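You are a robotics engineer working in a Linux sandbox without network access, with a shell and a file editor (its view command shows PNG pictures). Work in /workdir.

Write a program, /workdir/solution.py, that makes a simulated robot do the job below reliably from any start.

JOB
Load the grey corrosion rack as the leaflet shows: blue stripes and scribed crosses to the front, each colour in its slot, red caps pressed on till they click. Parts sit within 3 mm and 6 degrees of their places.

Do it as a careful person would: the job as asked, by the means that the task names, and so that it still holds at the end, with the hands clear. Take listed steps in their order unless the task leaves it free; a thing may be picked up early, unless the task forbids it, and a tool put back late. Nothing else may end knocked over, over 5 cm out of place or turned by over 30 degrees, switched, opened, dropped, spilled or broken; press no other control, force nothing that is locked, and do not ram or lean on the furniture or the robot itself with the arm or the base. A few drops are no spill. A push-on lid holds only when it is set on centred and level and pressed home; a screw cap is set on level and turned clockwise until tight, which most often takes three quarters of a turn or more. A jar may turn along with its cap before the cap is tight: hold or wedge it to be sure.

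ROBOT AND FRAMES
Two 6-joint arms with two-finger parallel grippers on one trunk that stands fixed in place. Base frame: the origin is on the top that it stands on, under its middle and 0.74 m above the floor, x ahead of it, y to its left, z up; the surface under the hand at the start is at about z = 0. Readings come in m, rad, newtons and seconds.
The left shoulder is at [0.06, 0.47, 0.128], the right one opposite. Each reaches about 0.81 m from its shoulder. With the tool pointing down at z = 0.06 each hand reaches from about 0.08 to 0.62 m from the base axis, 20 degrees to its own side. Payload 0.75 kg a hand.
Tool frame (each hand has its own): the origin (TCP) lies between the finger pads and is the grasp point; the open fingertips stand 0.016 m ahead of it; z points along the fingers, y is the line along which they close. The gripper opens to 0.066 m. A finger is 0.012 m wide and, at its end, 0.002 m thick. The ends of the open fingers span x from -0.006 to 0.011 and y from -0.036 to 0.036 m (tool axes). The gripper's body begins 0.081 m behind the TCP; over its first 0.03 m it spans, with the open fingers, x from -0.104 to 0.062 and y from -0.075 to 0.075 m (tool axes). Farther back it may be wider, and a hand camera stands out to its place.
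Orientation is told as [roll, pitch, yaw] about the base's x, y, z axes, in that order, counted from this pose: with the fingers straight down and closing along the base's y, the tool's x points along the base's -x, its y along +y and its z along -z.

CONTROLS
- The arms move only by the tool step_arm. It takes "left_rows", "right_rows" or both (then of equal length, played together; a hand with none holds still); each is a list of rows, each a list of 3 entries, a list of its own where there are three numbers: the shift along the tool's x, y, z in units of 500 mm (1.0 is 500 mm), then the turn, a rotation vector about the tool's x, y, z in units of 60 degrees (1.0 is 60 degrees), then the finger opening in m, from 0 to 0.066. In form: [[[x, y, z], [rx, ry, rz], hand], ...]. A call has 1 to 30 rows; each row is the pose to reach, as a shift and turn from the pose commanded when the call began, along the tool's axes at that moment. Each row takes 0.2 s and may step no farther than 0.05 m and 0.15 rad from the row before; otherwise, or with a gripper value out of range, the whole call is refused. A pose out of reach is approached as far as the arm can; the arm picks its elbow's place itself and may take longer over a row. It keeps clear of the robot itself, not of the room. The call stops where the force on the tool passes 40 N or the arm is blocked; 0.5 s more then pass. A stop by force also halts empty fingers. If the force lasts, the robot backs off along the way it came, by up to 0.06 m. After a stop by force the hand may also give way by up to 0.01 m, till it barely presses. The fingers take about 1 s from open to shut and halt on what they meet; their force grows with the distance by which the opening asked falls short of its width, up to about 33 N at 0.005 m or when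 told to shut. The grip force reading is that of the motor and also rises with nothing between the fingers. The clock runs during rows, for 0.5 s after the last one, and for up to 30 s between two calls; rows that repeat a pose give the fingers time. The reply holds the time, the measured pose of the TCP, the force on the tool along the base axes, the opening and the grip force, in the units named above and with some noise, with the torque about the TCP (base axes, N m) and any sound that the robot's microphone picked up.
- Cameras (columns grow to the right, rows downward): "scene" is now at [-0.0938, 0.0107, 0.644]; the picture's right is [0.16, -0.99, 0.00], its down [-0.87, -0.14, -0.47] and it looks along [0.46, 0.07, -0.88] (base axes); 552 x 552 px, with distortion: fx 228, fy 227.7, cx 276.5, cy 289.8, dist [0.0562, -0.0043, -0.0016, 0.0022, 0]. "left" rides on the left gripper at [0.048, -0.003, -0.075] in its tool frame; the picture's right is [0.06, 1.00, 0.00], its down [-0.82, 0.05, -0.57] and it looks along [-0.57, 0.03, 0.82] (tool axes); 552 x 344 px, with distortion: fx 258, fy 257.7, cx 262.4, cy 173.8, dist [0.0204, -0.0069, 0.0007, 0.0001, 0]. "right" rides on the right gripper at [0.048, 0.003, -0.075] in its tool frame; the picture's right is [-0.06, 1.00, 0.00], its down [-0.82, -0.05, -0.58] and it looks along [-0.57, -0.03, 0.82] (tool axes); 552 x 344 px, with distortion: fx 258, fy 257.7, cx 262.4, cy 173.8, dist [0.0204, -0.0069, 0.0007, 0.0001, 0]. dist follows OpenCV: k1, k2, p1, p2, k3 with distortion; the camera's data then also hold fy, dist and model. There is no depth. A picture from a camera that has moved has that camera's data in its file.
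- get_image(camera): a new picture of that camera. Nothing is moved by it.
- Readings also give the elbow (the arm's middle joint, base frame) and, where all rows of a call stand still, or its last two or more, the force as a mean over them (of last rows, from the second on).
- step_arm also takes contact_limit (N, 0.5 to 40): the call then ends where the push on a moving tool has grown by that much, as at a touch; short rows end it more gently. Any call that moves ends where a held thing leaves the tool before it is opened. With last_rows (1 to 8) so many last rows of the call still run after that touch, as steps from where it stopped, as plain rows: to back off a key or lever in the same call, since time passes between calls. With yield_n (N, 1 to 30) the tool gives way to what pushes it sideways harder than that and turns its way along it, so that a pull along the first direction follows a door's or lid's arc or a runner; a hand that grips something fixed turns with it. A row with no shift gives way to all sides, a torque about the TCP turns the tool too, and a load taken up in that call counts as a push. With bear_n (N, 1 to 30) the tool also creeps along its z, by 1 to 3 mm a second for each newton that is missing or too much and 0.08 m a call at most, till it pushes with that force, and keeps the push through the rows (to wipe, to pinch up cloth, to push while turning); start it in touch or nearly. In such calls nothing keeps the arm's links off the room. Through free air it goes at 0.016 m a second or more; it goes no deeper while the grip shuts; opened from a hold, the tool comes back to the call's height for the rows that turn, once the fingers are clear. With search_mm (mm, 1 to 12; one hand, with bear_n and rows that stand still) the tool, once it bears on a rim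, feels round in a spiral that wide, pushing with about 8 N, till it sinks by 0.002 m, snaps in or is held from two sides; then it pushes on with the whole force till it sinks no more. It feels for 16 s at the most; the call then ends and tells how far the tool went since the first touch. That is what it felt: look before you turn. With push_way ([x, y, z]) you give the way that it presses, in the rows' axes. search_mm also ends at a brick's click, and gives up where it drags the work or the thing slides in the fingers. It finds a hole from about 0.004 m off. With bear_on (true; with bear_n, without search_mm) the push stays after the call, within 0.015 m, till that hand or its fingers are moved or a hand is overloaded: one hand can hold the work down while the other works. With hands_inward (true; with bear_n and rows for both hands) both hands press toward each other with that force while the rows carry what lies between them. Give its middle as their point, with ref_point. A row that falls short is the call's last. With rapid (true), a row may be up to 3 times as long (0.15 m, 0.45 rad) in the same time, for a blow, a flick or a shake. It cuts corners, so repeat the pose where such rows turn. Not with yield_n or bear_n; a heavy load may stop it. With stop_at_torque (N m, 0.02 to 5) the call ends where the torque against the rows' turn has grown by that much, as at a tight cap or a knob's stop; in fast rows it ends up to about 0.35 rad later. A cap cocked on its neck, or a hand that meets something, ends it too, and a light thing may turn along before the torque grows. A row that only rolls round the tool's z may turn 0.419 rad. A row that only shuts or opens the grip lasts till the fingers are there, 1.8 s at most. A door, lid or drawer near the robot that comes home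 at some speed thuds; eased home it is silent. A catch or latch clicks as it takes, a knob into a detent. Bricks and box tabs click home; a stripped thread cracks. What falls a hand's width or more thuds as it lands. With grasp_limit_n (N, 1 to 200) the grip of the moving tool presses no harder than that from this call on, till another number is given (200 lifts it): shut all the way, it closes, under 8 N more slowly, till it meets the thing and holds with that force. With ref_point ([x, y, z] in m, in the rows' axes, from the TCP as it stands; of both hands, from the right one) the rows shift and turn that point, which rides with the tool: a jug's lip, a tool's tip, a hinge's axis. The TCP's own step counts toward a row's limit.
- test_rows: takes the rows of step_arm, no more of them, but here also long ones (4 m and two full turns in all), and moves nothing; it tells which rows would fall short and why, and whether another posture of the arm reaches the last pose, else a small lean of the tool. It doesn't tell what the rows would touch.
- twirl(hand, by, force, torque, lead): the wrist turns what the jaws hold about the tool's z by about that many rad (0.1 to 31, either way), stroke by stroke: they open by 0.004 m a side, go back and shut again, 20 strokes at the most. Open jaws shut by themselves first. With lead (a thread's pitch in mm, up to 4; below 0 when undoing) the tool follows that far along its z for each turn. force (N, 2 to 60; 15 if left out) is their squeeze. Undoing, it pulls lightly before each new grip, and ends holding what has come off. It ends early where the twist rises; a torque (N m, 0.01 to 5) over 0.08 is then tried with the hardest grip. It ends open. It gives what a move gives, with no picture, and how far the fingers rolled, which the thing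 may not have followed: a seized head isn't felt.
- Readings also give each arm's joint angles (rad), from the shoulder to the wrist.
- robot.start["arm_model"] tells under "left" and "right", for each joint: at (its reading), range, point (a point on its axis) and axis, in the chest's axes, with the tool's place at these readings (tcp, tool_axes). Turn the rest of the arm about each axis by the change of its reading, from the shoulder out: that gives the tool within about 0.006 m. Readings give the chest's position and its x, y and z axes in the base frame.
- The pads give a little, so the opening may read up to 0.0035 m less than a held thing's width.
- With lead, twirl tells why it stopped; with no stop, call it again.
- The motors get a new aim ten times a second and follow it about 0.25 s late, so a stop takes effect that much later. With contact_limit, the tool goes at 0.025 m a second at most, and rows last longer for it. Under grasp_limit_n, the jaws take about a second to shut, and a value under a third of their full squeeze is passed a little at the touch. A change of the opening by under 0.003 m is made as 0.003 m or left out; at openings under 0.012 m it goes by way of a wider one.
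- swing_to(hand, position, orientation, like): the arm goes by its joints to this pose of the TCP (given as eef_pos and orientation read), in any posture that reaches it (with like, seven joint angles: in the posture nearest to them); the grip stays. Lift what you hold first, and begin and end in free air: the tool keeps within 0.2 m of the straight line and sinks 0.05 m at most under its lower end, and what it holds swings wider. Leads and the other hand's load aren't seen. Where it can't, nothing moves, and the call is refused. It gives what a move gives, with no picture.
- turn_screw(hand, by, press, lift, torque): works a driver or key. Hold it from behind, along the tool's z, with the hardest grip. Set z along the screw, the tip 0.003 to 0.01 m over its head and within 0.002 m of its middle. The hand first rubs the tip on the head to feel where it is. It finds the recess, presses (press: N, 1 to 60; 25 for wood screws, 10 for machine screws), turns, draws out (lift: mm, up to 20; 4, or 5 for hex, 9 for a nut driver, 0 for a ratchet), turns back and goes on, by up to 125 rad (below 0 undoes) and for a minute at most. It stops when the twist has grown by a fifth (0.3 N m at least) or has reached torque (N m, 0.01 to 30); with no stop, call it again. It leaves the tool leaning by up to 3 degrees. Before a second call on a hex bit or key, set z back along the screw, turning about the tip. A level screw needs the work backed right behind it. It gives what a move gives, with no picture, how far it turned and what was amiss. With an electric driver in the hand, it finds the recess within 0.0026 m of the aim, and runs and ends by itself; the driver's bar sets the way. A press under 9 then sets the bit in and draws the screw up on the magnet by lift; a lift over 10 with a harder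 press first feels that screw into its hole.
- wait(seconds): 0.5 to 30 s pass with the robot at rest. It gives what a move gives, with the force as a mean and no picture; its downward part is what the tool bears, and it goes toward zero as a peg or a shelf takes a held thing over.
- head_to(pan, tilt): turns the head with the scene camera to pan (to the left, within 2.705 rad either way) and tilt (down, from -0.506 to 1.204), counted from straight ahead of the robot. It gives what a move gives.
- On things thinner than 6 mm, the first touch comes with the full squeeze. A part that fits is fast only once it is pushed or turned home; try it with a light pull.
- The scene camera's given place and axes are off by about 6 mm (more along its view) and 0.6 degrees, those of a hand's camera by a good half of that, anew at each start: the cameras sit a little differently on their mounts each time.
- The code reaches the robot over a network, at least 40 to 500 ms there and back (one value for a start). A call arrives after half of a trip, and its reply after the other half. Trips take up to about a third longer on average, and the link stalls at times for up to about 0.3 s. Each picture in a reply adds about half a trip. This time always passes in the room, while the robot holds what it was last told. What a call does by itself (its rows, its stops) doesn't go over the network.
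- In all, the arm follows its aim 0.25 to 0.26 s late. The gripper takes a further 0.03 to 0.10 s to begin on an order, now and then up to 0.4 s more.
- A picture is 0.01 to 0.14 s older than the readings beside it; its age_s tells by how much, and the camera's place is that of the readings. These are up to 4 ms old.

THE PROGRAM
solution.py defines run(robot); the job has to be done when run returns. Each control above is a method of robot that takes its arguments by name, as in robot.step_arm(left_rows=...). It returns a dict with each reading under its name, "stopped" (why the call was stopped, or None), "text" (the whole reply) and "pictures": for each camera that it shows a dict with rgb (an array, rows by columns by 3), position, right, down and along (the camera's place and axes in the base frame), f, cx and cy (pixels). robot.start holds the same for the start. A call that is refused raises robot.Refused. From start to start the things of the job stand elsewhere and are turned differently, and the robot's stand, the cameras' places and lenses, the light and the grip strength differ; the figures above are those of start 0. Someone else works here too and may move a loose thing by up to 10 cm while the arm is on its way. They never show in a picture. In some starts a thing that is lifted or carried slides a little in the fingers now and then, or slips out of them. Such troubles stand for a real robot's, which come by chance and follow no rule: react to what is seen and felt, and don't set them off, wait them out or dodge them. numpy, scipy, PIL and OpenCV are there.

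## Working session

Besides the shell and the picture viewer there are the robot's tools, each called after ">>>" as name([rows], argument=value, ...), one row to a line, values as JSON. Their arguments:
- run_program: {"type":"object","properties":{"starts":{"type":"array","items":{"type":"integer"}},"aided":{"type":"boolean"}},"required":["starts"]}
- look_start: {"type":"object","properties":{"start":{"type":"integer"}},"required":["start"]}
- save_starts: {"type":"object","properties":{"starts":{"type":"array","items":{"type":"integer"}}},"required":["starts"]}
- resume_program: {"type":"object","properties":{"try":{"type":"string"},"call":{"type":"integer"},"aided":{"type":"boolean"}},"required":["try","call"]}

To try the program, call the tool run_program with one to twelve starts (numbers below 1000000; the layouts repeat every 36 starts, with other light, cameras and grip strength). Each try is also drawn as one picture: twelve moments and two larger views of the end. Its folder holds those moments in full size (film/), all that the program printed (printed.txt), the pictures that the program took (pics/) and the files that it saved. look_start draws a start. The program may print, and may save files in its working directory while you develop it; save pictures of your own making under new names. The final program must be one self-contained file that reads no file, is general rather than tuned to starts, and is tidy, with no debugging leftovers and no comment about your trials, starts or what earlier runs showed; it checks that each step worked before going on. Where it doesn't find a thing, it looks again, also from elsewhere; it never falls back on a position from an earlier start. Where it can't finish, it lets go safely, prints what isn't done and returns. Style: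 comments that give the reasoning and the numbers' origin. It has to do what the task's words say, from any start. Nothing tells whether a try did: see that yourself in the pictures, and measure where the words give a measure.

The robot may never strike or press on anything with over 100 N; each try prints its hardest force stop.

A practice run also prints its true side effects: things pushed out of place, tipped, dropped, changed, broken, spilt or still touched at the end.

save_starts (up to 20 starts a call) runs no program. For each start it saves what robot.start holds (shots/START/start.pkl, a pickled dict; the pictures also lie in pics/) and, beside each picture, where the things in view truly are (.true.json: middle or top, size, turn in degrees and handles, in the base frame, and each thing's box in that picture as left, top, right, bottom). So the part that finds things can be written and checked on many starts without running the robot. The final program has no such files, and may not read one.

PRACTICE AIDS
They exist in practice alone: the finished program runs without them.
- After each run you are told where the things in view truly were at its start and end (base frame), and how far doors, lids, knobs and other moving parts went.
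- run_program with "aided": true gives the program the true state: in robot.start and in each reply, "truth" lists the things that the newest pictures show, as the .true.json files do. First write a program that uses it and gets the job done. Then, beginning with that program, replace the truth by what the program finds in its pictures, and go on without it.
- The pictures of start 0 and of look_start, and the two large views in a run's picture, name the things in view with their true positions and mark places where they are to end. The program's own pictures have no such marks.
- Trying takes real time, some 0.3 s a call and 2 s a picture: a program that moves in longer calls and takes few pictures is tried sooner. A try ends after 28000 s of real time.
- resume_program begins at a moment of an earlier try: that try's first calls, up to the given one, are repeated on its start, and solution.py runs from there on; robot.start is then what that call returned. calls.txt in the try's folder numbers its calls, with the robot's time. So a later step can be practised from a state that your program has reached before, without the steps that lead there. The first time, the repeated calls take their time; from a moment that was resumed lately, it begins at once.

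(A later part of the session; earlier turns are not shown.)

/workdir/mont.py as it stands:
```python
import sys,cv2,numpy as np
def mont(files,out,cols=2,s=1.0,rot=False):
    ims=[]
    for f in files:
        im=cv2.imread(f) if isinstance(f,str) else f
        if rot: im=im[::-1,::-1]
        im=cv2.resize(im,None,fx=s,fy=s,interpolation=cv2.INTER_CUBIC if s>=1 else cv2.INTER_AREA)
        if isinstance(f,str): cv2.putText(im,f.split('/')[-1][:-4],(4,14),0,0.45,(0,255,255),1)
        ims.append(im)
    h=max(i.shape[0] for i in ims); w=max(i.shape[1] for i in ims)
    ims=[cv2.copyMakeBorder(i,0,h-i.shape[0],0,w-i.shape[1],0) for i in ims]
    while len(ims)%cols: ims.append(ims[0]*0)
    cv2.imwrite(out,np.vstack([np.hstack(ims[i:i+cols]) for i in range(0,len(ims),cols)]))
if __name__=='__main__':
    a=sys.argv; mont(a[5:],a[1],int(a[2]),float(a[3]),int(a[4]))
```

View /workdir/runs/024_start12/film.png

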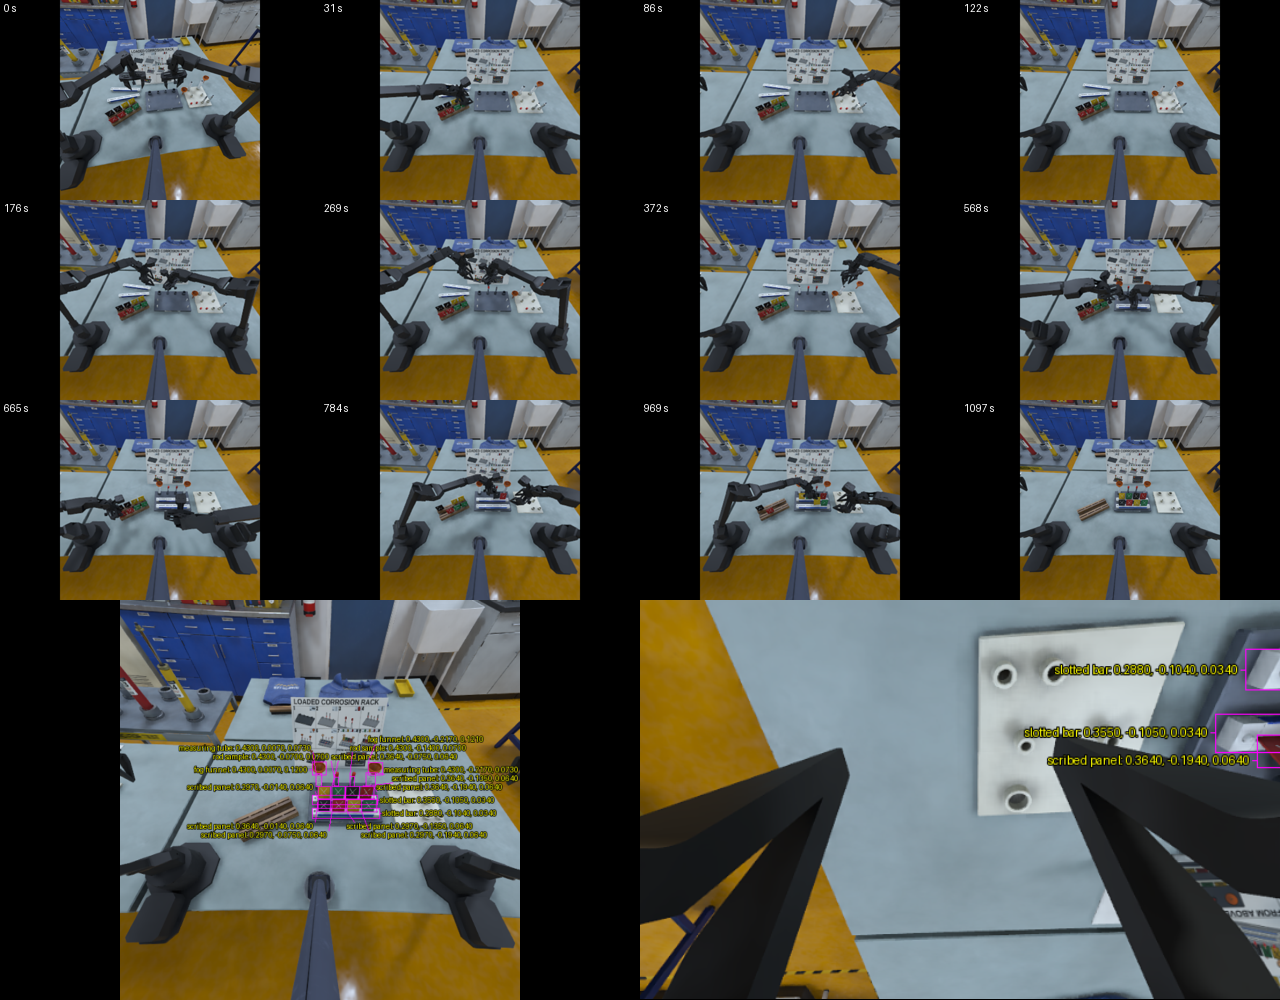

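```bash
cd /workdir && cp -r src v/src_024 && grep "MOVE\|PRINT\|!!" runs/024_start9/trace.txt | sed -E 's/ +/ /g; s/ q [\[0].*//' | cut -c1-220 | head -30; cat tr.sh
```

```text
 76 138 MOVE right rod [ 263. -561. 10.] -> [433. -72. 23.] cost 0.2 (g0.1 pick 0.0 put 0.0) slant 15 cam low open 30 depth 26
 106 196 !! step_arm stopped in row 19 (right hand): the force on the tool passed its limit at 40 N (the readings are from after the stop); the commanded pose is now the measured one None
 106 196 PRINT Trying again, as the right arm was stopped: stopped in row 19 (right hand): the force on the tool passed its limit at 40 N (the readings are from after the stop); the commanded pose is now the measured one
 108 198 MOVE right rod [445. -59. 74.] -> [433. -72. 23.] cost 4.0 (g0.0 pick 0.0 put 0.0) slant 13 cam low open 30 depth 26
 137 238 PRINT Trying again, as the rod is not home in its seat.
 137 238 MOVE right rod [ 242. -516. 10.] -> [433. -72. 23.] cost 0.2 (g0.0 pick 0.0 put 0.2) slant 0 cam high open 30 depth 26
 165 284 PRINT Trying again, as no hand can bring a rod to its seat.
 165 284 PRINT Trying again, as no hand can bring a rod to its seat.
 165 284 PRINT Trying again, as no hand can bring a rod to its seat.
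 165 284 PRINT Trying again, as no hand can bring a rod to its seat.
 165 284 PRINT Trying again, as no hand can bring a rod to its seat.
 169 293 MOVE right cap [ 221. -469. 10.] -> [433. -72. 104.] cost 2.0 (g0.9 pick 1.1 put 0.0) slant 15 cam low open 29 depth 12
 210 356 !! step_arm None snap
 212 359 MOVE right tube [ 396. -470. 10.] -> [434. 5. 23.] cost 0.6 (g0.6 pick 0.0 put 0.0) slant 30 cam low open 42 depth 28
 241 402 MOVE right tube [ 357. -383. 10.] -> [ 433. -219. 24.] cost 0.0 (g0.0 pick 0.0 put 0.0) slant 0 cam high open 42 depth 28
 268 447 MOVE left funnel [162. -92. 0.] -> [435. 5. 84.] cost 0.6 (g0.6 pick 0.0 put 0.0) slant 30 cam low open 66 depth 38
 296 489 MOVE right funnel [ 539. -325. -0.] -> [ 432. -219. 84.] cost 0.0 (g0.0 pick 0.0 put 0.0) slant 0 cam high open 66 depth 38
 330 538 MOVE left bar [191. 258. 0.] -> [ 291. -106. 23.] cost 1.6 (g1.1 pick 0.4 put 0.2) slant 20 cam low open 49 depth 29
 356 583 MOVE right bar [ 291. -106. 24.] -> [ 357. -106. 23.] cost 1.0 (g0.9 pick 0.1 put 0.1) slant 10 cam low open 49 depth 29
 385 630 MOVE left bar [475. 267. 0.] -> [ 291. -105. 23.] cost 3.8 (g2.4 pick 1.1 put 0.3) slant 10 cam low open 49 depth 29
 426 699 MOVE left red panel [344. 359. 14.] -> [ 353. -196. 30.] cost 7.3 (g3.9 pick 0.2 put 3.3) slant 50 cam high open 28 depth 7
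 453 752 MOVE left black panel [408. 351. 14.] -> [ 353. -136. 29.] cost 3.9 (g1.0 pick 0.3 put 2.6) slant 40 cam low open 28 depth 7
 481 798 MOVE right green panel [317. 181. 14.] -> [353. -76. 30.] cost 2.9 (g1.0 pick 0.8 put 1.1) slant 40 cam low open 28 depth 9
 516 853 MOVE left yellow panel [379. 172. 14.] -> [354. -17. 30.] cost 3.4 (g0.1 pick 0.1 put 3.3) slant 10 cam low open 28 depth 5
 544 895 MOVE left green panel [325. 240. 14.] -> [ 287. -196. 30.] cost 3.7 (g2.0 pick 0.2 put 1.5) slant 50 cam high open 28 depth 9
 573 942 MOVE left yellow panel [388. 233. 14.] -> [ 287. -136. 30.] cost 1.7 (g1.0 pick 0.4 put 0.3) slant 40 cam low open 28 depth 15
 602 988 MOVE left red panel [332. 300. 14.] -> [287. -75. 30.] cost 1.3 (g0.2 pick 0.2 put 0.9) slant 20 cam low open 28 depth 9
 628 1026 MOVE left black panel [396. 294. 14.] -> [288. -15. 30.] cost 0.9 (g0.1 pick 0.1 put 0.7) slant 10 cam low open 28 depth 9
 652 1064 PRINT Trying again, as the black panel has slid in the fingers.
 653 1066 MOVE left black panel [304. -22. 47.] -> [288. -16. 29.] cost 1.8 (g0.0 pick 0.0 put 1.8) slant 3 cam low open 28 depth 7
#!/bin/bash
# tr.sh run from to [grep -v pattern]
awk -v a=$2 -v b=$3 '$1+0>=a && $1+0<=b && $1 ~ /^[0-9]+$/' runs/$1/trace.txt | grep -v "${4:-XXXX}" | sed -E 's/ +/ /g; s/ cpu [0-9.]+//; s/\[ /[/g' | cut -c1-${5:-170}
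```

```bash
cd /workdir && ./tr.sh 024_start9 76 166 'fit' 200 | head -120
```

```text
 76 138 recognise cap 1.61 [220.7 -468.8 10. ] [-0. -0. 1.]
 76 138 inspect rod -> True
 76 138 choose 
 76 138 MOVE right rod [263. -561. 10.] -> [433. -72. 23.] cost 0.2 (g0.1 pick 0.0 put 0.0) slant 15 cam low open 30 depth 26 q [-0.3 -0.5 2.6 -0.2 0.8 0.7] [0.8 0.5 1.3 0. 1.1 0. ]
 78 145 fingers 30 -> 30.0
 81 149 look_again rod -> True
 82 150 line [-0.5 -0.4 -0. ] 6mrad gap 30.0 ~
 83 152 line [-0.1 0.2 -0. ] 6mrad gap 30.0 
 84 154 fingers 0 -> 11.5
 85 156 line [0. 0.2 -0.4] 5mrad gap 12.3 ~
 90 164 measure_held -> False
 91 167 line [7.8 8.1 24.3] 65mrad gap 6.7 
 92 168 line [6.9 7.5 24.6] 60mrad gap 6.7 
 93 170 line [6.7 7.5 24.6] 60mrad gap 6.7 
 94 172 line [6.5 7.1 24.6] 58mrad gap 6.7 
 95 174 line [6.1 6.6 24.4] 56mrad gap 6.7 
 96 179 line [12.2 12.6 37.8] 98mrad gap 6.7 
 97 181 line [-1.9 -1.8 -2.9] 16mrad gap 6.7 
 100 182 measure_held -> False
 101 185 line [5.6 6.9 20.4] 52mrad gap 6.7 
 102 187 line [4.6 6.1 20.5] 49mrad gap 6.7 
 103 189 line [4.3 5.5 20.6] 47mrad gap 6.7 
 104 190 line [3.7 5.1 20.7] 44mrad gap 6.7 
 105 192 line [4.2 5.6 20.6] 47mrad gap 6.7 
 106 196 !! step_arm stopped in row 19 (right hand): the force on the tool passed its limit at 40 N (the readings are from after the stop); the commanded pose is now the measured one None
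 106 196 line [11.5 13.4 33.9] 97mrad gap 6.7 
 106 196 PRINT Trying again, as the right arm was stopped: stopped in row 19 (right hand): the force on the tool passed its limit at 40 N (the readings are from after the stop); the commanded pose is 
 106 196 RECOVER
 108 198 fingers 0 -> 6.7
 108 198 choose 
 108 198 MOVE right rod [445. -59. 74.] -> [433. -72. 23.] cost 4.0 (g0.0 pick 0.0 put 0.0) slant 13 cam low open 30 depth 26 q 0 [0.8 0.6 1.2 -0. 1.1 0. ]
 112 200 measure_held -> False
 113 203 line [-4. -4.5 -8. ] 21mrad gap 6.7 
 114 205 line [-1.7 -2.3 -0.7] 14mrad gap 6.7 
 115 206 line [-2.3 -3.4 -2.5] 16mrad gap 6.7 
 116 208 line [-0.6 0.1 -1.4] 6mrad gap 6.7 
 117 210 line [2.2 2.6 4.3] 15mrad gap 6.7 
 118 213 line [-3.4 -3.5 -7.4] 20mrad gap 6.7 
 121 214 measure_held -> False
 123 217 fingers 30 -> 29.7
 124 219 line [-0.4 -1.3 -1.2] 9mrad gap 29.7 ~
 127 220 sits rod 0.22 askew False
 129 224 fingers 66 -> 65.8
 131 225 sits rod 0.30 askew False
 134 230 sits rod 0.27 askew False
 137 238 sits rod 0.25 askew False
 137 238 recognise rod 0.74 [383.8 -150.2 29. ] [0.8 0.6 0. ]
 137 238 recognise rod 0.75 [674.5 560.2 6. ] [-1. 0. 0.]
 137 238 recognise rod 0.73 [386.6 -154.6 29. ] [0.8 0.6 0. ]
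 137 238 recognise rod 0.68 [207.3 572. 6. ] [1. -0.3 -0. ]
 137 238 recognise rod 0.59 [393.9 124.1 6. ] [-1. 0.1 -0. ]
 137 238 recognise rod 0.81 [385.5 -152.6 29. ] [0.8 0.6 0. ]
 137 238 recognise rod 0.58 [425.6 -184.7 23. ] [0. -0. 1.]
 137 238 make_out rod 0.67 [422.5 -123.6 27.7] [0.83, 0.56, 0.04]
 137 238 verify rod -> the rod is not home in its seat
 137 238 PRINT Trying again, as the rod is not home in its seat.
 137 238 RECOVER
 137 238 choose 
 137 238 MOVE right rod [242. -516. 10.] -> [433. -72. 23.] cost 0.2 (g0.0 pick 0.0 put 0.2) slant 0 cam high open 30 depth 26 q [-0.3 -0.4 2.5 0. 1.1 0.1] [0.8 0.7 0.9 0. 1.5 0.3]
 139 246 fingers 30 -> 29.7
 142 251 look_again rod -> True
 143 253 line [-4.6 0.9 -5.7] 26mrad gap 29.7 ~
 144 254 line [-5.3 0.7 -4.7] 21mrad gap 29.7 
 145 256 line [-0.6 0. -0.1] 3mrad gap 29.7 
 146 258 fingers 0 -> 11.5
 147 260 line [-1.7 -0.5 0.2] 8mrad gap 11.5 ~
 151 266 measure_held -> False
 152 268 line [-1.2 -2. -5.2] 12mrad gap 11.5 
 153 270 line [-1.8 -1. -0.5] 7mrad gap 11.5 
 154 271 line [-0.8 -0.1 1.3] 1mrad gap 11.5 
 155 274 line [-1.6 -1.4 -2.3] 8mrad gap 11.5 
 156 276 line [-1.1 -0.5 0. ] 2mrad gap 11.5 
 159 277 measure_held -> False
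 161 281 fingers 30 -> 30.5
 162 283 line [-0.3 -0.8 -3.6] 13mrad gap 30.5 ~
 165 284 sits rod 0.74 askew False
 165 284 verify rod -> None
 165 284 choose 
 165 284 PRINT Trying again, as no hand can bring a rod to its seat.
 165 284 RECOVER
 165 284 choose 
 165 284 PRINT Trying again, as no hand can bring a rod to its seat.
 165 284 RECOVER
 165 284 choose 
 165 284 PRINT Trying again, as no hand can bring a rod to its seat.
 165 284 RECOVER
 165 284 choose 
 165 284 PRINT Trying again, as no hand can bring a rod to its seat.
 165 284 RECOVER
 165 284 choose 
 165 284 PRINT Trying again, as no hand can bring a rod to its seat.
 165 284 RECOVER
```

```bash
cd /workdir && cat src/p2*
```

```text
from p1_geometry import *


# ----------------------------------------------------------------------------------------------
# Moving one arm precisely in spite of its soft joints
# ----------------------------------------------------------------------------------------------

# Each joint behaves like a spring with dry friction: it rests below its aim in proportion to the
# gravity torque, and trails it by a fixed band in the direction in which it last turned. The
# figures (rad per N m, rad) come from comparing aims with joint readings.
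SAG = np.array([0, 2.25, 1.7, 0, 4, 0]) * 1e-3
BAND = np.array([2, 4, 6.5, 3, 3.5, 3]) * 1e-3
BAND_PER_TORQUE = np.array([0, 1.1, 0, 0, 0, 0]) * 1e-3
STIFFNESS = np.array([43, 265, 227, 10.45, 37.1, 10.4])       # N m per rad
WIDE_OPEN = 0.066


class Arm:
    def __init__(self, robot, hand):
        self.robot, self.hand = robot, hand
        # Calibration: joint offsets, joint flex per N m, camera mount error, shift of the base.
        self.errors = np.zeros(21)
        self.held, self.grasp, self.load, self.clicked = None, None, 0.0, False
        self.trim = np.zeros((2, 6))        # what this arm's sag and bands differ by from the above
        self.mount = None                   # the camera's nominal pose in the tool frame
        self.tied = np.eye(4)               # error of the tool's pose when the held thing was measured
        self.read(robot.start)
        self.aim, self.opening, self.anchored = self.q.copy(), WIDE_OPEN, False

    def read(self, reply):
        """Take in the readings. The TCP's pose has more digits than the joints, so use both."""
        get = lambda name: np.array(reply[f"{self.hand}_{name}"], float)
        q = get("joint angles")[[0, 1, 3, 4, 5, 6]] * JOINT_SIGN[self.hand]
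        R = Rotation.from_euler("xyz", get("orientation")).as_matrix() @ FINGERS_DOWN
        T = forward(self.hand, q)
        weight = 1 / np.repeat([1e-4, 4e-4], 3)
        miss = np.r_[get("eef_pos") - T[:3, 3], vector_of(R @ T[:3, :3].T)] * weight
        J = jacobian(self.hand, q) * weight[:, None]
        self.q = q + np.linalg.solve(J.T @ J + np.eye(6) / 5e-4 ** 2, J.T @ miss)
        self.T, self.gap, self.reply = self.true_pose(self.q), float(get("opening")), reply
        self.clicked |= any(word in str(reply.get("heard")) for word in ("snap", "click"))

    def true_pose(self, q, errors=None):
        """Where the TCP truly is at these joint readings."""
        e = self.errors if errors is None else errors
        flex = e[6:12] * gravity_torque(self.hand, q, self.load)
        return shifted(forward(self.hand, q + e[:6] + flex), e[18:21])

    def camera_pose(self, q, errors=None):
        e = self.errors if errors is None else errors
        return nudged(self.true_pose(q, e) @ self.mount, e[12:18])

    def solutions(self, T, margin=0.08):
        """Joint readings at which the TCP truly is at T."""
        e = self.errors
        found = [q - e[:6] for q in postures(self.hand, shifted(T, -e[18:21]))]
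        return [q - e[6:12] * gravity_torque(self.hand, q, self.load) for q in found
                if np.all(q > JOINT_LOW + margin) and np.all(q < JOINT_HIGH - margin)]

    def solve(self, T, near):
        found = [q for q in self.solutions(T, 0.02) if np.abs(q - near).max() < 1.0]
        if not found:
            raise Trouble(f"the {self.hand} arm cannot reach that far")
        return min(found, key=lambda q: np.abs(q - near).sum())

    def lag(self, q):
        """Where the joints rest relative to their aim, and the friction band round that."""
        torque = gravity_torque(self.hand, q)
        extra = (gravity_torque(self.hand, q, self.load) - torque) / STIFFNESS
        return self.trim + [SAG * torque + extra, BAND + BAND_PER_TORQUE * np.abs(torque)]

    def command(self, control, aim, **arguments):
        try:
            reply = control(**arguments)
        except self.robot.Refused as refusal:
            raise Trouble(f"a move of the {self.hand} arm was refused: {refusal}") from None
        self.read(reply)
        self.aim, self.anchored = aim, not reply["stopped"]
        if reply["stopped"]:
            self.aim = self.q - self.lag(self.q)[0]
            raise Trouble(f"the {self.hand} arm was stopped: {reply['stopped']}")

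    def send(self, aims, opening=None, **options):
        """Take the motors through the given aims. A row may go 0.05 m and 0.15 rad."""
        def rows_between(a, b):
            if not exceeds(difference(forward(self.hand, a), forward(self.hand, b)), 48, 8.3):
                return [b]
            return rows_between(a, (a + b) / 2) + rows_between((a + b) / 2, b)

        aims = [q for pair in zip([self.aim] + aims, aims) for q in rows_between(*pair)]
        self.opening = self.opening if opening is None else opening
        for k in range(0, len(aims), 30):
            start, part = forward(self.hand, self.aim), aims[k:k + 30]
            steps = [difference(start, forward(self.hand, q)) for q in part]
            rows = [[list(x[:3] / 0.5), list(x[3:] / (60 * DEG)), float(self.opening)] for x in steps]
            self.command(self.robot.step_arm, part[-1], **{self.hand + "_rows": rows}, **options)

    def follow(self, path, rest=True, learn=False):
        """Lead each joint along the path by its friction band. To rest, the aims then go back to
        the middle of the bands, where the joints do not creep on. What a move through free air
        misses by can serve to trim sag and bands."""
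        before, lead, aims = self.q, np.zeros(6), []
        for q in path:
            sag, band = self.lag(q)
            lead, before = np.clip(lead + (q - before) / 0.0015, -1, 1), q
            aims.append(q - sag + band * lead)
        self.send(aims + [aims[-1], aims[-1], path[-1] - sag] * rest)
        if learn:
            miss = np.clip(self.q - path[-1], -0.006, 0.006)
            self.trim = np.clip(self.trim + 0.2 * miss * [np.abs(lead), -lead], [-1.5 * BAND, -0.5 * BAND], 1.5 * BAND)

    def line(self, T, step=0.012, point=(0, 0, 0), **options):
        """Straight to T, in steps of at most `step` a row that shorten towards the end.
        Shoulder and elbow jump rather than turn by less than 3 or 4 mrad; so they then stay as
        they are, and the wrist brings `point` (tool axes) over its place instead."""
        x = difference(self.T, T)
        rows = int(max(np.linalg.norm(x[:3]) / step, np.linalg.norm(x[3:]) / 0.08) * 1.4) + 1
        path = [self.q]
        for s in np.arange(1, rows + 1) / rows:
            path.append(self.solve(nudged(self.T, x * (1 - (1 - s) ** 1.4)), path[-1]))
        path = np.array(path[1:])
        still = np.abs(path - self.q).max(0) < (0, 0.003, 0.004, 0, 0, 0)
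        if still.any():
            J = jacobian(self.hand, self.q)
            J[:3] += np.cross(J[3:].T, self.T[:3, :3] @ point).T
            J /= np.array([0.3 * MM, 0.3 * MM, 2 * MM, 0.01, 0.01, 0.01])[:, None]
            left_out = (path - self.q)[:, still]
            path[:, ~still] += np.linalg.lstsq(J[:, ~still], J[:, still] @ left_out.T, rcond=0.01)[0].T
            path[:, still] -= left_out
        self.follow(path, **options)

    def settle(self, T, points, tolerance, slack):
        """Go to T, and again till these points (tool axes) are over their places. A height that
        is within the slack is kept, so that the coarse shoulder need not move once more."""
        rise = 0.0
        for attempt in range(5):
            self.line(shifted(T, UP * rise), point=np.mean(points, 0), learn=True)
            miss = apply(self.T, points) - apply(T, points)
            level = abs(miss[:, 2].mean()) < slack
            if level and np.hypot(*miss.T[:2]).max() < tolerance * (1 + attempt / 4):
                break
            rise = miss[:, 2].mean() * level

    def glide(self, corners):
        """Through free air, straight in joint space from each of the postures to the next."""
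        path = [self.q]
        for a, b in zip([self.q] + corners, corners):
            poses = [forward(self.hand, q) for q in np.linspace(a, b, 6)]
            steps = np.array([difference(*pair) for pair in zip(poses, poses[1:])]).reshape(-1, 2, 3)
            # The lead over friction takes up some of the way that a row may go.
            rows = int(5 * (np.linalg.norm(steps, axis=2) / (0.038, 0.125)).max()) + 1
            shares = (np.arange(rows + 1) + 0.5) / rows if rows > 2 else np.arange(1, rows + 1) / rows
            path += [a + (b - a) * share for share in shares.clip(0, 1)]
        self.follow(path[1:], rest=False)
        if np.linalg.norm(self.T[:3, 3] - self.true_pose(path[-1])[:3, 3]) > 0.008:
            self.anchor(self.solve(self.true_pose(path[-1]), self.q))

    def anchor(self, q):
        """Rows count from the pose last commanded, which is unknown at the start and after a stop.
        A swing to a posture close by makes it known."""
        aim = q - self.lag(q)[0]
        T = forward(self.hand, aim)
        self.command(self.robot.swing_to, aim, hand=self.hand, position=list(T[:3, 3]),
                     orientation=list(Rotation.from_matrix(T[:3, :3] @ FINGERS_DOWN).as_euler("xyz")),
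                     like=list(np.insert(aim * JOINT_SIGN[self.hand], 2, 0.0)))

    def fingers(self, opening, **options):
        self.send([self.aim] * 2, opening, **options)

    def grips(self, width):
        """The pads give, so the opening reads about 1 mm less than the width of what they hold."""
        return abs(self.gap + 0.7 * MM - width) < 2.5 * MM and self.gap > 0.5 * MM

    def relax(self):
        """Aim at where the arm is, so that it neither presses nor springs when it lets go."""
        self.send([self.q - self.lag(self.q)[0]])
```

```bash
cd /workdir && sed -n '/^def fit/,$p' src/p4*; sed -n '/^def rod_shape/,/^def panel_shape/p' src/p3*; cat ovz.py; python ovz.py 024_start9 3 0.8 164 165 182 183 200 201
```

```text
def fit(views, group, others, frame, spread, reaches=(4, 3, 2, 1.5, 1.5), expected=None):
    """Move the group's first thing till the edges lie on those in the pictures (Gauss-Newton,
    with outliers weighted down). It is expected at `expected`, give or take `spread` in the axes
    of `frame`. Returns the share of the edge points that were found, and the information matrix."""
    thing = group[0]
    expected = thing.T if expected is None else expected
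    x = difference(frame, thing.T @ inv(expected) @ frame)
    prior = np.diag(1 / np.array(spread) ** 2)
    share, information = 0.0, prior * 0
    for reach in reaches:
        rows, misses, weights = [], [], []
        for view in views:
            for member in group:
                points, uv, normals = view.edges_of(member, others)
                if len(points):
                    miss, weight = view.match(uv, normals, reach)
                    moves = [nudged(frame, step) @ inv(frame) for step in np.eye(6) * 1e-5]
                    rows.append(np.array([((view.project(apply(move, points)) - uv) * normals).sum(1)
                                          for move in moves]).T / 1e-5)
                    misses.append(miss)
                    weights.append(weight)
        if not rows:
            return 0.0, prior * 0
        J, miss, weight = np.vstack(rows), np.concatenate(misses), np.concatenate(weights)
        step = np.zeros(6)
        for k in range(5):
            scale = max(reach / (2 + k), 0.5)
            # Neighbouring points share their errors, so each counts for less than one.
            w = 0.3 * weight / (1 + ((miss - J @ step) / scale) ** 2) ** 2 / scale ** 2
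            information = J.T @ (J * w[:, None])
            step = np.linalg.solve(information + prior, J.T @ (w * miss) - prior @ x)
        x += step
        thing.T = nudged(frame, x) @ inv(frame) @ expected
        share = ((weight > 0.25) & (np.abs(miss - J @ step) < 1)).sum() / (len(miss) + 5)
    return share, information
def rod_shape():
    shape = Shape().cone(0, 0, 0, 5, 1.2, 6).cone(0, 0, 1.2, 6, 81).cone(0, 0, 81, 4, 94)
    return shape.ring(0, 0, 0.6, 5.6).ring(0, 0, 80.5, 6).ring(0, 0, 81, 4).ring(0, 0, 93.6, 3.7)


def cap_shape():
    """A groove runs round it below the dome."""
    shape = Shape(1).cone(0, 0, 0, 7.4, 16.5).cone(0, 0, 16.5, 7.4, 20, 4.8)
    return shape.ring(0, 0, 0, 7.4).ring(0, 0, 0, 4.6).ring(0, 0, 14.3, 7.4).ring(0, 0, 20, 4.8)


def tube_shape():
    shape = Shape().cone(0, 0, 0, 11, 1.2, 12).cone(0, 0, 1.2, 12, 100)
    return shape.ring(0, 0, 0.6, 11.6).ring(0, 0, 100, 12).ring(0, 0, 100, 9.6)


def funnel_shape():
    shape = Shape().cone(0, 0, 0, 4, 30).cone(0, 0, 30, 4, 62, 27).cone(0, 0, 62, 27, 72)
    return shape.ring(0, 0, 0, 4).ring(0, 0, 62, 27).ring(0, 0, 72, 27).ring(0, 0, 72, 25)


def leaflet_shape():
    return Shape(10).box(0, 8, -208, 208, 0, 315, edges=False).line((0, -208, 0), (0, 208, 0)) \
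        .line((0, -208, 0), (0, -208, 315)).line((0, 208, 0), (0, 208, 315)) \
        .line((0, -208, 315), (0, 208, 315))


STANDING = np.eye(4)
NOWHERE = at(x=9.0)         # a thing that has gone astray is kept here, out of every way and view


def lying(tilt, height):
    """Resting pose of a thing that has fallen over towards +x; its foot is at that height."""
    return pose(rot_y(tilt * DEG), (0, 0, height * MM))


class Kind:
    def __init__(self, name, shape, colour, rests=(STANDING,), turned=False, swivel=180):
        self.name, self.shape, self.colour = name, shape.finish(), colour
        self.rests = rests          # the poses in which it can rest on a flat top
        self.skin = shape.surface(max(shape.radius / 14, 7 * MM))
        self.turned = turned        # the same all round its z axis
        self.swivel = swivel        # how far it may be turned from facing the robot, degrees



RACK = Kind("rack", rack_shape(), "grey", swivel=45)
TRAY = Kind("tray", tray_shape(), "cream", swivel=80)
STAND = Kind("stand", stand_shape(), "wood or panel", swivel=80)
LEAFLET = Kind("leaflet", leaflet_shape(), "white", [lying(30, 7)], swivel=45)
BAR = Kind("bar", bar_shape(), "white")
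ROD = Kind("rod", rod_shape(), None, [STANDING, lying(90, 6)], turned=True)
CAP = Kind("cap", cap_shape(), "red", [STANDING, lying(90, 7.4)], turned=True)
TUBE = Kind("tube", tube_shape(), None, [STANDING, lying(90, 12)], turned=True)
FUNNEL = Kind("funnel", funnel_shape(), "orange", [STANDING, lying(69.6, 3.75)], turned=True)
PANEL = Kind("panel", panel_shape(), "panel", [lying(90, 1), lying(-90, 1)])
VIVID = (CAP, FUNNEL, PANEL)        # kinds that have to show their colour to count as seen


class Thing:
    """A thing rests on the table, or moves with its carrier: another thing, or an arm."""

    def __init__(self, kind, T, carrier=None, colour=None):
        self.kind, self.shape, self.colour = kind, kind.shape, colour or kind.colour
        self.carrier, self.local = carrier, T
        self.seat = None
        self.doubt = 0.0            # how far its place may be off
        self.askew = False          # in its seat, but not home
        self.clicked = False
        self.last_seen = None       # where it was before it went astray
        self.haunts = {}            # the seats that it has been in or on its way to, and its pose there
        self.failures = []          # arm, grasp and seat of each move of it that went wrong

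    @property
    def T(self):
        return self.local if self.carrier is None else self.carrier.T @ self.local

    @T.setter
    def T(self, T):
        self.local = T if self.carrier is None else inv(self.carrier.T) @ T

    @property
    def middle(self):
        return apply(self.T, self.shape.middle)

    @property
    def astray(self):
        return self.middle[0] > NOWHERE[0, 3] / 2

    def put(self, T, carrier=None, seat=None):
        self.carrier, self.seat, self.askew = carrier, seat, False
        self.T = T
        if seat:
            self.haunts[seat] = self.local

    def off_home(self, T):
        """Is T too far from the thing's pose in its seat? The job allows 3 mm and 6 degrees; the
        thing cannot truly lie deeper than its seat lets it."""
        shift = inv(self.T)[:3, :3] @ (apply(T, self.shape.middle) - self.middle)
        turn = angle(T[:3, 2], self.T[:3, 2]) if self.kind.turned else np.linalg.norm(difference(self.T, T)[3:])
        return exceeds(np.r_[shift[:2], max(shift[2], 0), turn], 2.9, 5.7)

    def __str__(self):
        return f"{self.colour} panel" if self.kind is PANEL else self.kind.name


# A pose of a thing relative to its carrier, how deep it is stuck in there, and a cost for using it.
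Place = namedtuple("Place", "local depth cost", defaults=[0.0])


class Seat:
    """Where a thing of some kind belongs. It is let go at one of the entries and ends at `home`."""

    def __init__(self, kind, carrier, local, depth, colour=None, entries=None):
        self.kind, self.carrier, self.colour = kind, carrier, colour or kind.colour
        self.home = Place(local, depth * MM)
        self.entries = entries or [self.home]

    def pose(self, local=None):
        base = STANDING if self.carrier is None else self.carrier.T
        return base @ (self.home.local if local is None else local)


def socket(kind, carrier, xy, floor, rim):
    return Seat(kind, carrier, at(xy[0] * MM, xy[1] * MM, floor * MM), rim - floor)


def cap_seat(rod):
    """The cap slides 12 mm down the rod's tip freely; the last millimetre is the click."""
    return Seat(CAP, rod, at(z=81 * MM), 13, entries=[Place(at(z=82 * MM), 12 * MM)])


def funnel_seat(tube):
    """The cone is as wide as the tube's bore 38.4 mm above the end of the spout. It is let go a
    little higher, as it would wedge if it were pressed in."""
    return Seat(FUNNEL, tube, at(z=61.6 * MM), 38.4, entries=[Place(at(z=62.2 * MM), 37.8 * MM)])


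def slot(bar, y, colour):
    """A panel rests 17 mm deep in its slot and leans back by 21 degrees. One that leans less goes
    in only part of the way and slides home when it is let go; this gives the hand more room."""
    def leaning(lean, depth):
        return pose(rot_y(lean * DEG), (2.2 * MM, y * MM, 22 * MM)) @ at(z=-depth * MM)
    entries = [Place(leaning(lean, depth), depth * MM, cost)
               for lean, depth, cost in ((17, 15, 0), (9, 9, 0.7), (4.5, 6.7, 1.5), (0, 5.2, 2.8))]
    return Seat(PANEL, bar, leaning(21.3, 16.9), 16.9, colour, entries)


# The robot's own parts, measured by looking at one hand with the other's camera.
# Cross-sections of a finger in the tool frame: z, x from, x to, inner and outer face (from the pad).
FINGER = np.array([(16, -1.5, 8.5, 0, 2), (0, -7, 13, 0, 8.5), (-20, -16, 16.5, 2.5, 20),
                   (-42, -26, 27, 4, 25), (-55, -25, 24, 4, 25), (-72, -18, 18, 4, 25)])
PAD_MIDDLE_X, FINGERTIP_Z = 3.5 * MM, 16 * MM


def finger_shape(side):
    shape, levels = Shape(), [16, 13, 9, 4, -2, -8, -14, -21, -28, -35, -56, -72]
    for high, low in zip(levels, levels[1:]):
        x0, x1, y0, y1 = (np.interp((high + low) / 2, FINGER[::-1, 0], c) for c in FINGER[::-1, 1:].T)
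        shape.box(x0, x1, *sorted((side * y0, side * y1)), low, high, edges=False)
    return shape


def hand_shape():
    shape = Shape().cone(0, 0, -235, 40, -130)                  # wrist
    for box in ((-18, 18, -75, 75, -95, -72),                   # rail
                (-35, 20, -30, 30, -130, -95),                  # motor
                (-104, -35, -22, 22, -137, -97),                # unused camera on its bracket
                (20, 62, -22, 22, -92, -72)):                   # the hand's camera
        shape.box(*box, edges=False)
    return shape


def mount_shape():
    """The arms' bases and the head's pole."""
    shape = Shape().cone(40, 0, 0, 60, 100).box(-150, 50, -30, 30, 100, 350, edges=False)
    for y in (470, -470):
        shape.cone(60, y, 0, 110, 25).cone(60, y, 25, 75, 165)
    return shape


FINGERS = {side: Kind("finger", finger_shape(side), "black") for side in (1, -1)}
HAND = Kind("hand", hand_shape(), "black")
FOREARM_LINK = Kind("forearm", Shape().cone(0, 0, -30, 35, 300), "black")
UPPER_LINK = Kind("upper arm", Shape().cone(30, 0, 0, 55, 300), "black")
MOUNTS = Kind("mounts", mount_shape(), "black")


def arm_parts(arm, q, gap):
    """The kind and pose of each part of the arm, from the fingers back."""
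    T = arm.true_pose(q)
    points, turn = chain(arm.hand, q)[1], rot_z(q[0])
    return [(FINGERS[side], T @ at(y=side * gap / 2)) for side in FINGERS] + [
        (HAND, T), (FOREARM_LINK, pose(turn @ rot_y(q[1] + q[2]), points[2])),
        (UPPER_LINK, pose(turn @ rot_y(q[1]), points[0]))]


def body(arm, q=None):
    """The arm as a list of things, to stand in the other arm's way or view."""
    return [Thing(kind, T) for kind, T in arm_parts(arm, arm.q if q is None else q, arm.gap)]
"""Zoomed overlays from a run: python ovz.py run kind zoom call[:kind] ... (crop round the thing of that kind nearest to the held/last moved)"""
import sys,cv2,numpy as np
from mont import mont
run=sys.argv[1]; cols=int(sys.argv[2]); s=float(sys.argv[3]); ims=[]
for a in sys.argv[4:]:
    n,*box=a.split(','); im=cv2.imread(f'runs/{run}/ov/{int(n):04d}.jpg')
    if box: x,y,w,h=map(int,box); im=im[y:y+h,x:x+w].copy()
    cv2.putText(im,n,(4,im.shape[0]-8),0,.8,(0,255,255),2); ims.append(im)
mont(ims,'v/a.png',cols,s)[ WARN:0@0.022] global loadsave.cpp:275 findDecoder imread_('runs/024_start9/ov/0200.jpg'): can't open/read file: check file path/integrity
Traceback (most recent call last):
  File "/workdir/ovz.py", line 8, in <module>
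    cv2.putText(im,n,(4,im.shape[0]-8),0,.8,(0,255,255),2); ims.append(im)
                        ^^^^^^^^
AttributeError: 'NoneType' object has no attribute 'shape'
```

```bash
cd /workdir && sed -n '/^def sweep/,/^def fit/p' src/p4* ; ls runs/024_start9/ov | sed -n '20,45p' | tr '\n' ' '; python ovz.py 024_start9 2 0.6 163 164 2>&1 | tail -1
```

```text
def sweep(views, thing, others, pads, count=3):
    """The few poses of a held thing that fit the pictures best, of all to which it can slide
    (10 mm) and swing between the pads. The steps move no point of it by more than 2 mm."""
    extent = np.linalg.norm(apply(inv(pads) @ thing.T, thing.shape.corners), axis=1).max()
    swings, slides = np.arange(-12, 13) * min(2 * MM / extent, 3 * DEG), np.arange(-5, 6) * 2 * MM
    moves = np.array([pose(rot_y(a), (x, 0, z)) for a, x, z in product(swings, slides, slides)])
    moves, score = pads @ moves @ inv(pads), np.zeros(len(moves))
    for view in views:
        points, _, normals = view.edges_of(thing, others)
        every = len(points) // 150 + 1
        points, (nx, ny) = points[::every], normals[::every].T
        moved = points @ moves[:, :3, :3].transpose(0, 2, 1) + moves[:, None, :3, 3]
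        blur = int(1.5 + 0.5 * MM * view.focal[0] / np.linalg.norm(thing.middle - view.eye))
        found = view.lookup(view.evidence(None, blur), view.project(moved).reshape(len(moves), -1, 2))
        score += (found[..., 0] @ (nx * nx - ny * ny) + found[..., 1] @ (2 * nx * ny)) / (len(points) + 20)
    peaks = np.flatnonzero(maximum_filter(score.reshape(len(swings), len(slides), -1), 3).ravel() == score)
    return [moves[k] @ thing.T for k in peaks[np.argsort(-score[peaks])[:count]]]


def fit(views, group, others, frame, spread, reaches=(4, 3, 2, 1.5, 1.5), expected=None):
0081.jpg 0089.jpg 0090.jpg 0099.jpg 0100.jpg 0111.jpg 0112.jpg 0120.jpg 0121.jpg 0126.jpg 0127.jpg 0131.jpg 0134.jpg 0137.jpg 0142.jpg 0150.jpg 0151.jpg 0158.jpg 0159.jpg 0164.jpg 0165.jpg 0169.jpg 0174.jpg 0182.jpg 0183.jpg 0192.jpg AttributeError: 'NoneType' object has no attribute 'shape'
```

```bash
cd /workdir && python ovz.py 024_start9 2 0.62 81 89 90 112
```

```text
(no output)
```

View /workdir/v/a.png

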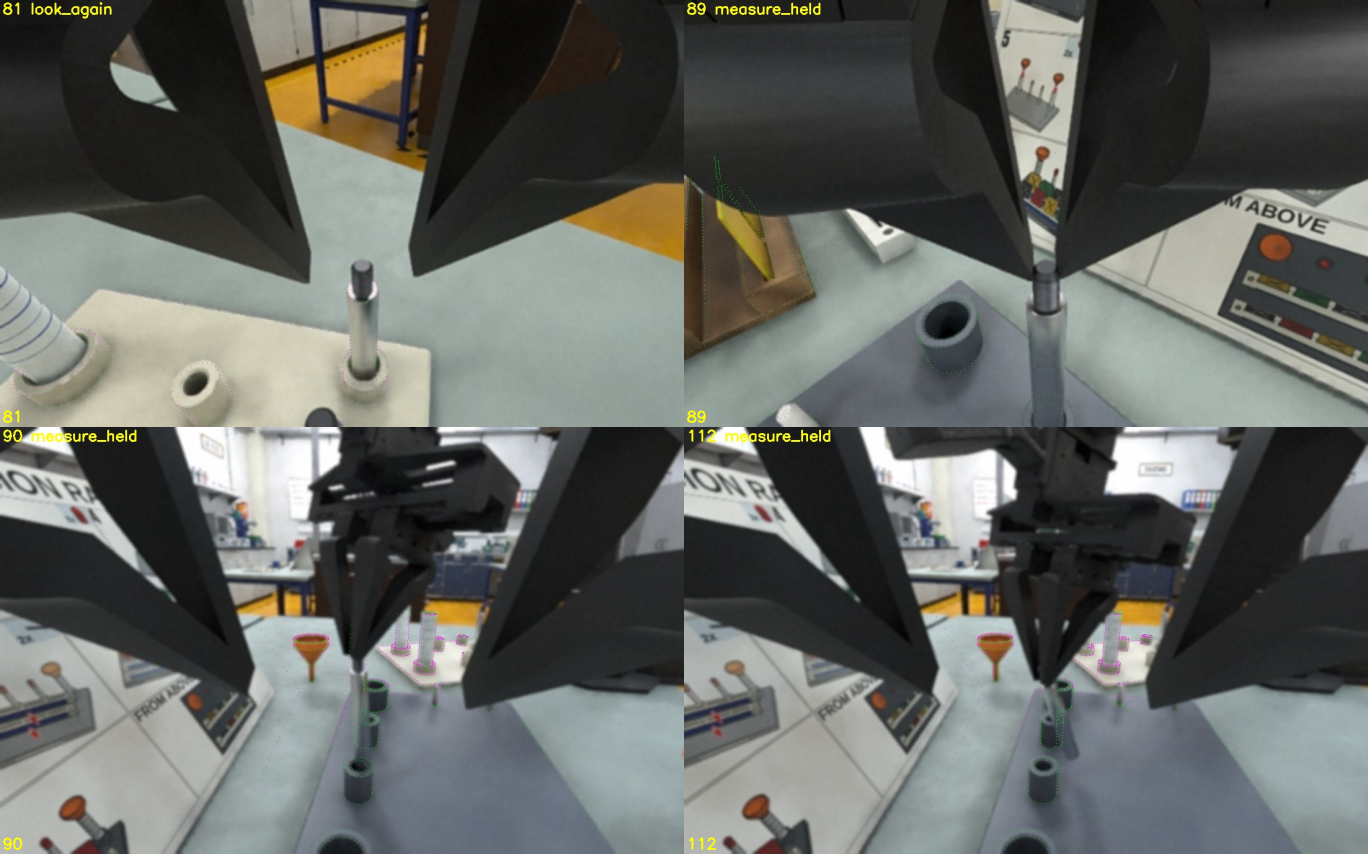

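```bash
cd /workdir && for r in 5 7 8 35 11; do echo == $r; grep -B1 -A0 "PRINT\|!!" runs/024_start$r/trace.txt | grep -v "fit\|^--\|snap" | sed -E 's/ +/ /g; s/ q [\[0].*//' | cut -c1-200; done; ./tr.sh 024_start5 76 200 'fit\|recogn\|choose\|RECOVER' 130 | head -120
```

```text
== 5
 151 264 line [-1. -0.2 -0.9] 4mrad gap 6.7 
 151 264 PRINT Trying again, as the rod does not go into its seat.
 166 285 measure_held -> True cpu 0.4
 166 285 PRINT Trying again, as the rod has slid in the fingers.
 182 306 measure_held -> True cpu 0.4
 182 306 PRINT Trying again, as the rod has slid in the fingers.
 199 331 measure_held -> True cpu 0.4
 199 331 PRINT Trying again, as the rod has slid in the fingers.
 311 502 line [0.9 0.2 1.4] 3mrad gap 0.0 
 358 581 line [ 0.8 -1.2 1.4] 7mrad gap 0.0 
 583 955 measure_held -> True cpu 0.6
 583 955 PRINT Trying again, as the red panel has slid in the fingers.
 806 1312 review -> None cpu 2.0
 808 1324 PRINT The rack is loaded.
== 7
 169 291 line [1.2 1.2 2.4] 9mrad gap 0.0 
 210 359 line [ 0.4 -0.4 2.1] 7mrad gap 0.0 
 245 417 look_again tube -> True cpu 0.0
 245 417 PRINT Trying again, as the tube lies otherwise than it seemed.
 504 868 look_again red panel -> False cpu 0.2
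 504 868 PRINT Trying again, as the red panel is not where it was.
 713 1239 look_again red panel -> True cpu 0.2
 713 1239 PRINT Trying again, as the red panel lies otherwise than it seemed.
 725 1256 measure_held -> True cpu 0.6
 725 1256 PRINT Trying again, as the red panel has slid in the fingers.
 781 1351 review -> None cpu 2.1
 783 1362 PRINT The rack is loaded.
== 8
 127 221 measure_held -> False cpu 0.4
 127 221 PRINT Trying again, as the rod has slid in the fingers.
 132 226 measure_held -> True cpu 0.4
 132 226 PRINT Trying again, as the rod has slid in the fingers.
 215 347 line [ 0.7 -0.7 1. ] 1mrad gap 0.0 
 258 412 line [-0.6 -0.2 2.6] 2mrad gap 0.0 
 700 1096 review -> None cpu 2.5
 702 1106 PRINT The rack is loaded.
== 35
 163 303 line [-0.6 1.5 1.4] 6mrad gap 0.0 
 206 374 line [ 1. -0.1 2.1] 7mrad gap 0.0 
 619 1095 line [-0.8 0.1 0.2] 2mrad gap 1.0 ~
 620 1097 !! step_arm stopped in row 4 (left hand): the held thing left the tool; the commanded pose is now the measured one None
 620 1097 PRINT Trying again, as the left arm was stopped: stopped in row 4 (left hand): the held thing left the tool; the commanded pose is now the measured one.
 704 1250 look_again yellow panel -> True cpu 0.1
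 704 1250 PRINT Trying again, as the yellow panel lies otherwise than it seemed.
 805 1423 review -> None cpu 2.2
 807 1435 PRINT The rack is loaded.
== 11
 168 268 line [0.5 0.4 3.4] 2mrad gap 0.0 
 177 312 look_again cap -> True cpu 0.3
 177 312 PRINT Trying again, as the cap lies otherwise than it seemed.
 229 400 line [ 0.5 -0.3 2. ] 10mrad gap 0.0 
 268 457 look_again tube -> True cpu 0.0
 268 457 PRINT Trying again, as the tube lies otherwise than it seemed.
 720 1162 review -> None cpu 6.8
 722 1176 PRINT The rack is loaded.
 76 137 inspect funnel -> True
 76 137 survey [0.1 2. 5.4 0.1 -0.6 -0.3]
 79 141 inspect rod -> True
 82 145 inspect rod -> True
 82 145 MOVE right rod [220. -225. 10.] -> [432. 130. 23.] cost 1.9 (g1.3 pick 0.4 put 0.3) slant 45 cam low open 30 depth 26 q [1
 84 152 fingers 30 -> 29.9
 87 157 look_again rod -> True
 88 159 line [-1.2 -0.4 -0.8] 4mrad gap 29.9 ~
 89 161 line [-0.5 -0.8 -0.3] 6mrad gap 29.9 
 90 162 fingers 0 -> 11.5
 91 165 line [0. -0.5 -0.3] 8mrad gap 6.7 ~
 96 172 measure_held -> False
 97 175 line [6. 6.8 28.9] 59mrad gap 6.7 
 98 177 line [4.1 6. 26.1] 53mrad gap 6.7 
 99 179 line [3.7 6. 25.7] 53mrad gap 6.7 
 100 181 line [3. 4.4 24.9] 46mrad gap 6.7 
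 101 183 line [3.3 5.4 24.9] 44mrad gap 6.7 
 102 188 line [5.4 9.3 37.8] 73mrad gap 6.7 
 103 190 line [-0. 0.5 0.5] 4mrad gap 6.7 
 106 191 measure_held -> False
 107 195 line [-1.4 -0.5 -3.1] 5mrad gap 6.7 
 108 196 line [-1.3 -0.9 -2.8] 7mrad gap 6.7 
 109 198 line [-0.6 -0.7 0.4] 5mrad gap 6.7 
 110 200 line [1. 1.1 11. ] 16mrad gap 6.9 
 111 202 line [-1.6 -1.1 -4.2] 13mrad gap 6.7 
 114 204 measure_held -> False
 115 206 line [-0.2 -3.2 -3.2] 19mrad gap 6.9 
 116 208 line [-0.2 -3. -3.1] 18mrad gap 6.9 
 117 209 line [0.3 -2.4 -3.1] 15mrad gap 6.9 
 118 211 line [0.3 -2.4 -3.1] 12mrad gap 6.9 
 119 212 line [0.1 -2.2 -3. ] 13mrad gap 6.7 
 120 215 line [2. -0.7 10.9] 15mrad gap 6.9 
 121 217 line [-0.7 1.3 -0.3] 3mrad gap 6.7 
 124 218 measure_held -> True
 125 220 line [-1.9 0.1 -1.2] 7mrad gap 6.7 
 126 222 line [-0.8 0.9 0.8] 3mrad gap 6.7 
 127 223 line [-1.2 -0.4 -1. ] 4mrad gap 6.7 
 128 225 line [-0.6 0.9 0.3] 2mrad gap 6.7 
 129 228 line [0.5 2.9 4.3] 15mrad gap 6.7 
 130 230 line [2.3 4.5 20.9] 34mrad gap 6.9 
 131 233 line [-1.3 -0.7 -1.2] 6mrad gap 6.7 
 134 234 measure_held -> False
 135 236 line [-1.8 -0.2 -6.1] 13mrad gap 6.7 
 136 238 line [-1.6 0.8 -4.4] 7mrad gap 6.7 
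 137 239 line [-1.7 -0.4 -1.7] 8mrad gap 6.7 
 138 241 line [-1.4 0.5 -1.2] 2mrad gap 6.7 
 139 242 line [-2.1 -0.6 -2.6] 8mrad gap 6.7 
 140 245 line [-0.2 2.1 5. ] 10mrad gap 6.7 
 141 248 line [1.5 3.6 21.3] 32mrad gap 6.9 
 142 250 line [-0.9 0.3 2.5] 6mrad gap 6.7 
 145 251 measure_held -> False
 146 254 line [-0.7 -0.4 0.4] 8mrad gap 6.7 
 147 255 line [-0.7 -1.5 -4.8] 9mrad gap 6.7 
 148 257 line [0.4 0.3 1.8] 4mrad gap 6.7 
 149 260 line [1.3 1.2 4. ] 9mrad gap 6.7 
 150 262 line [3.8 4.2 20.7] 41mrad gap 6.9 
 151 264 line [-1. -0.2 -0.9] 4mrad gap 6.7 
 151 264 PRINT Trying again, as the rod does not go into its seat.
 152 265 fingers 0 -> 6.7
 152 265 MOVE right rod [434. 134. 59.] -> [433. 130. 24.] cost 0.0 (g0.0 pick 0.0 put 0.0) slant 50 cam low open 30 depth 26 q 0 
 156 268 measure_held -> False
 157 271 line [1.7 3.7 14.3] 26mrad gap 6.7 
 158 272 line [1.8 4.5 13.9] 32mrad gap 6.7 
 159 274 line [1.3 3.6 14.2] 26mrad gap 6.7 
 160 276 line [1.6 3.9 14. ] 28mrad gap 6.7 
 161 278 line [1.5 4.2 14. ] 29mrad gap 6.7 
 162 282 line [3.9 8.2 27.7] 59mrad gap 6.9 
 163 284 line [-0.1 -0.8 -6.7] 14mrad gap 6.9 
 166 285 measure_held -> True
 166 285 PRINT Trying again, as the rod has slid in the fingers.
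 167 287 fingers 0 -> 6.9
 167 287 MOVE right rod [432. 129. 65.] -> [433. 130. 24.] cost 0.2 (g0.0 pick 0.0 put 0.2) slant 59 cam low open 30 depth 26 q 0 
 172 291 measure_held -> False
 173 294 line [-0.4 -0.7 6.1] 11mrad gap 6.7 
 174 295 line [-0.6 1.2 5.8] 9mrad gap 6.7 
 175 296 line [-0.5 0.4 5.9] 10mrad gap 6.7 
 176 298 line [-0.6 0.8 5.7] 6mrad gap 6.7 
 177 300 line [-0.4 0.9 5.6] 9mrad gap 6.7 
 178 303 line [1. 6. 19.] 35mrad gap 6.7 
 179 305 line [-0.9 -1.3 -6.6] 14mrad gap 6.7 
 182 306 measure_held -> True
 182 306 PRINT Trying again, as the rod has slid in the fingers.
 183 308 fingers 0 -> 6.7
 183 308 MOVE right rod [430. 124. 65.] -> [433. 130. 24.] cost 0.4 (g0.0 pick 0.0 put 0.4) slant 69 cam low open 30 depth 26 q 0 
 189 316 measure_held -> False
 190 319 line [0.4 1.4 4.5] 12mrad gap 6.7 
 191 320 line [0.6 1.2 4.6] 10mrad gap 6.7 
 192 322 line [-0.2 0.1 4.7] 14mrad gap 6.9 
 193 323 line [0.8 1. 4.6] 13mrad gap 6.7 
 194 325 line [0.5 0.7 4.6] 9mrad gap 6.7 
 195 328 line [0.3 4.4 18.5] 32mrad gap 6.9 
 196 330 line [-1.1 -1.4 -5. ] 15mrad gap 6.7 
 199 331 measure_held -> True
 199 331 PRINT Trying again, as the rod has slid in the fingers.
 200 333 fingers 0 -> 6.7
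 200 333 MOVE right rod [432. 123. 61.] -> [433. 130. 23.] cost 0.6 (g0.0 pick 0.0 put 0.6) slant 77 cam low open 30 depth 26 q 0 
```

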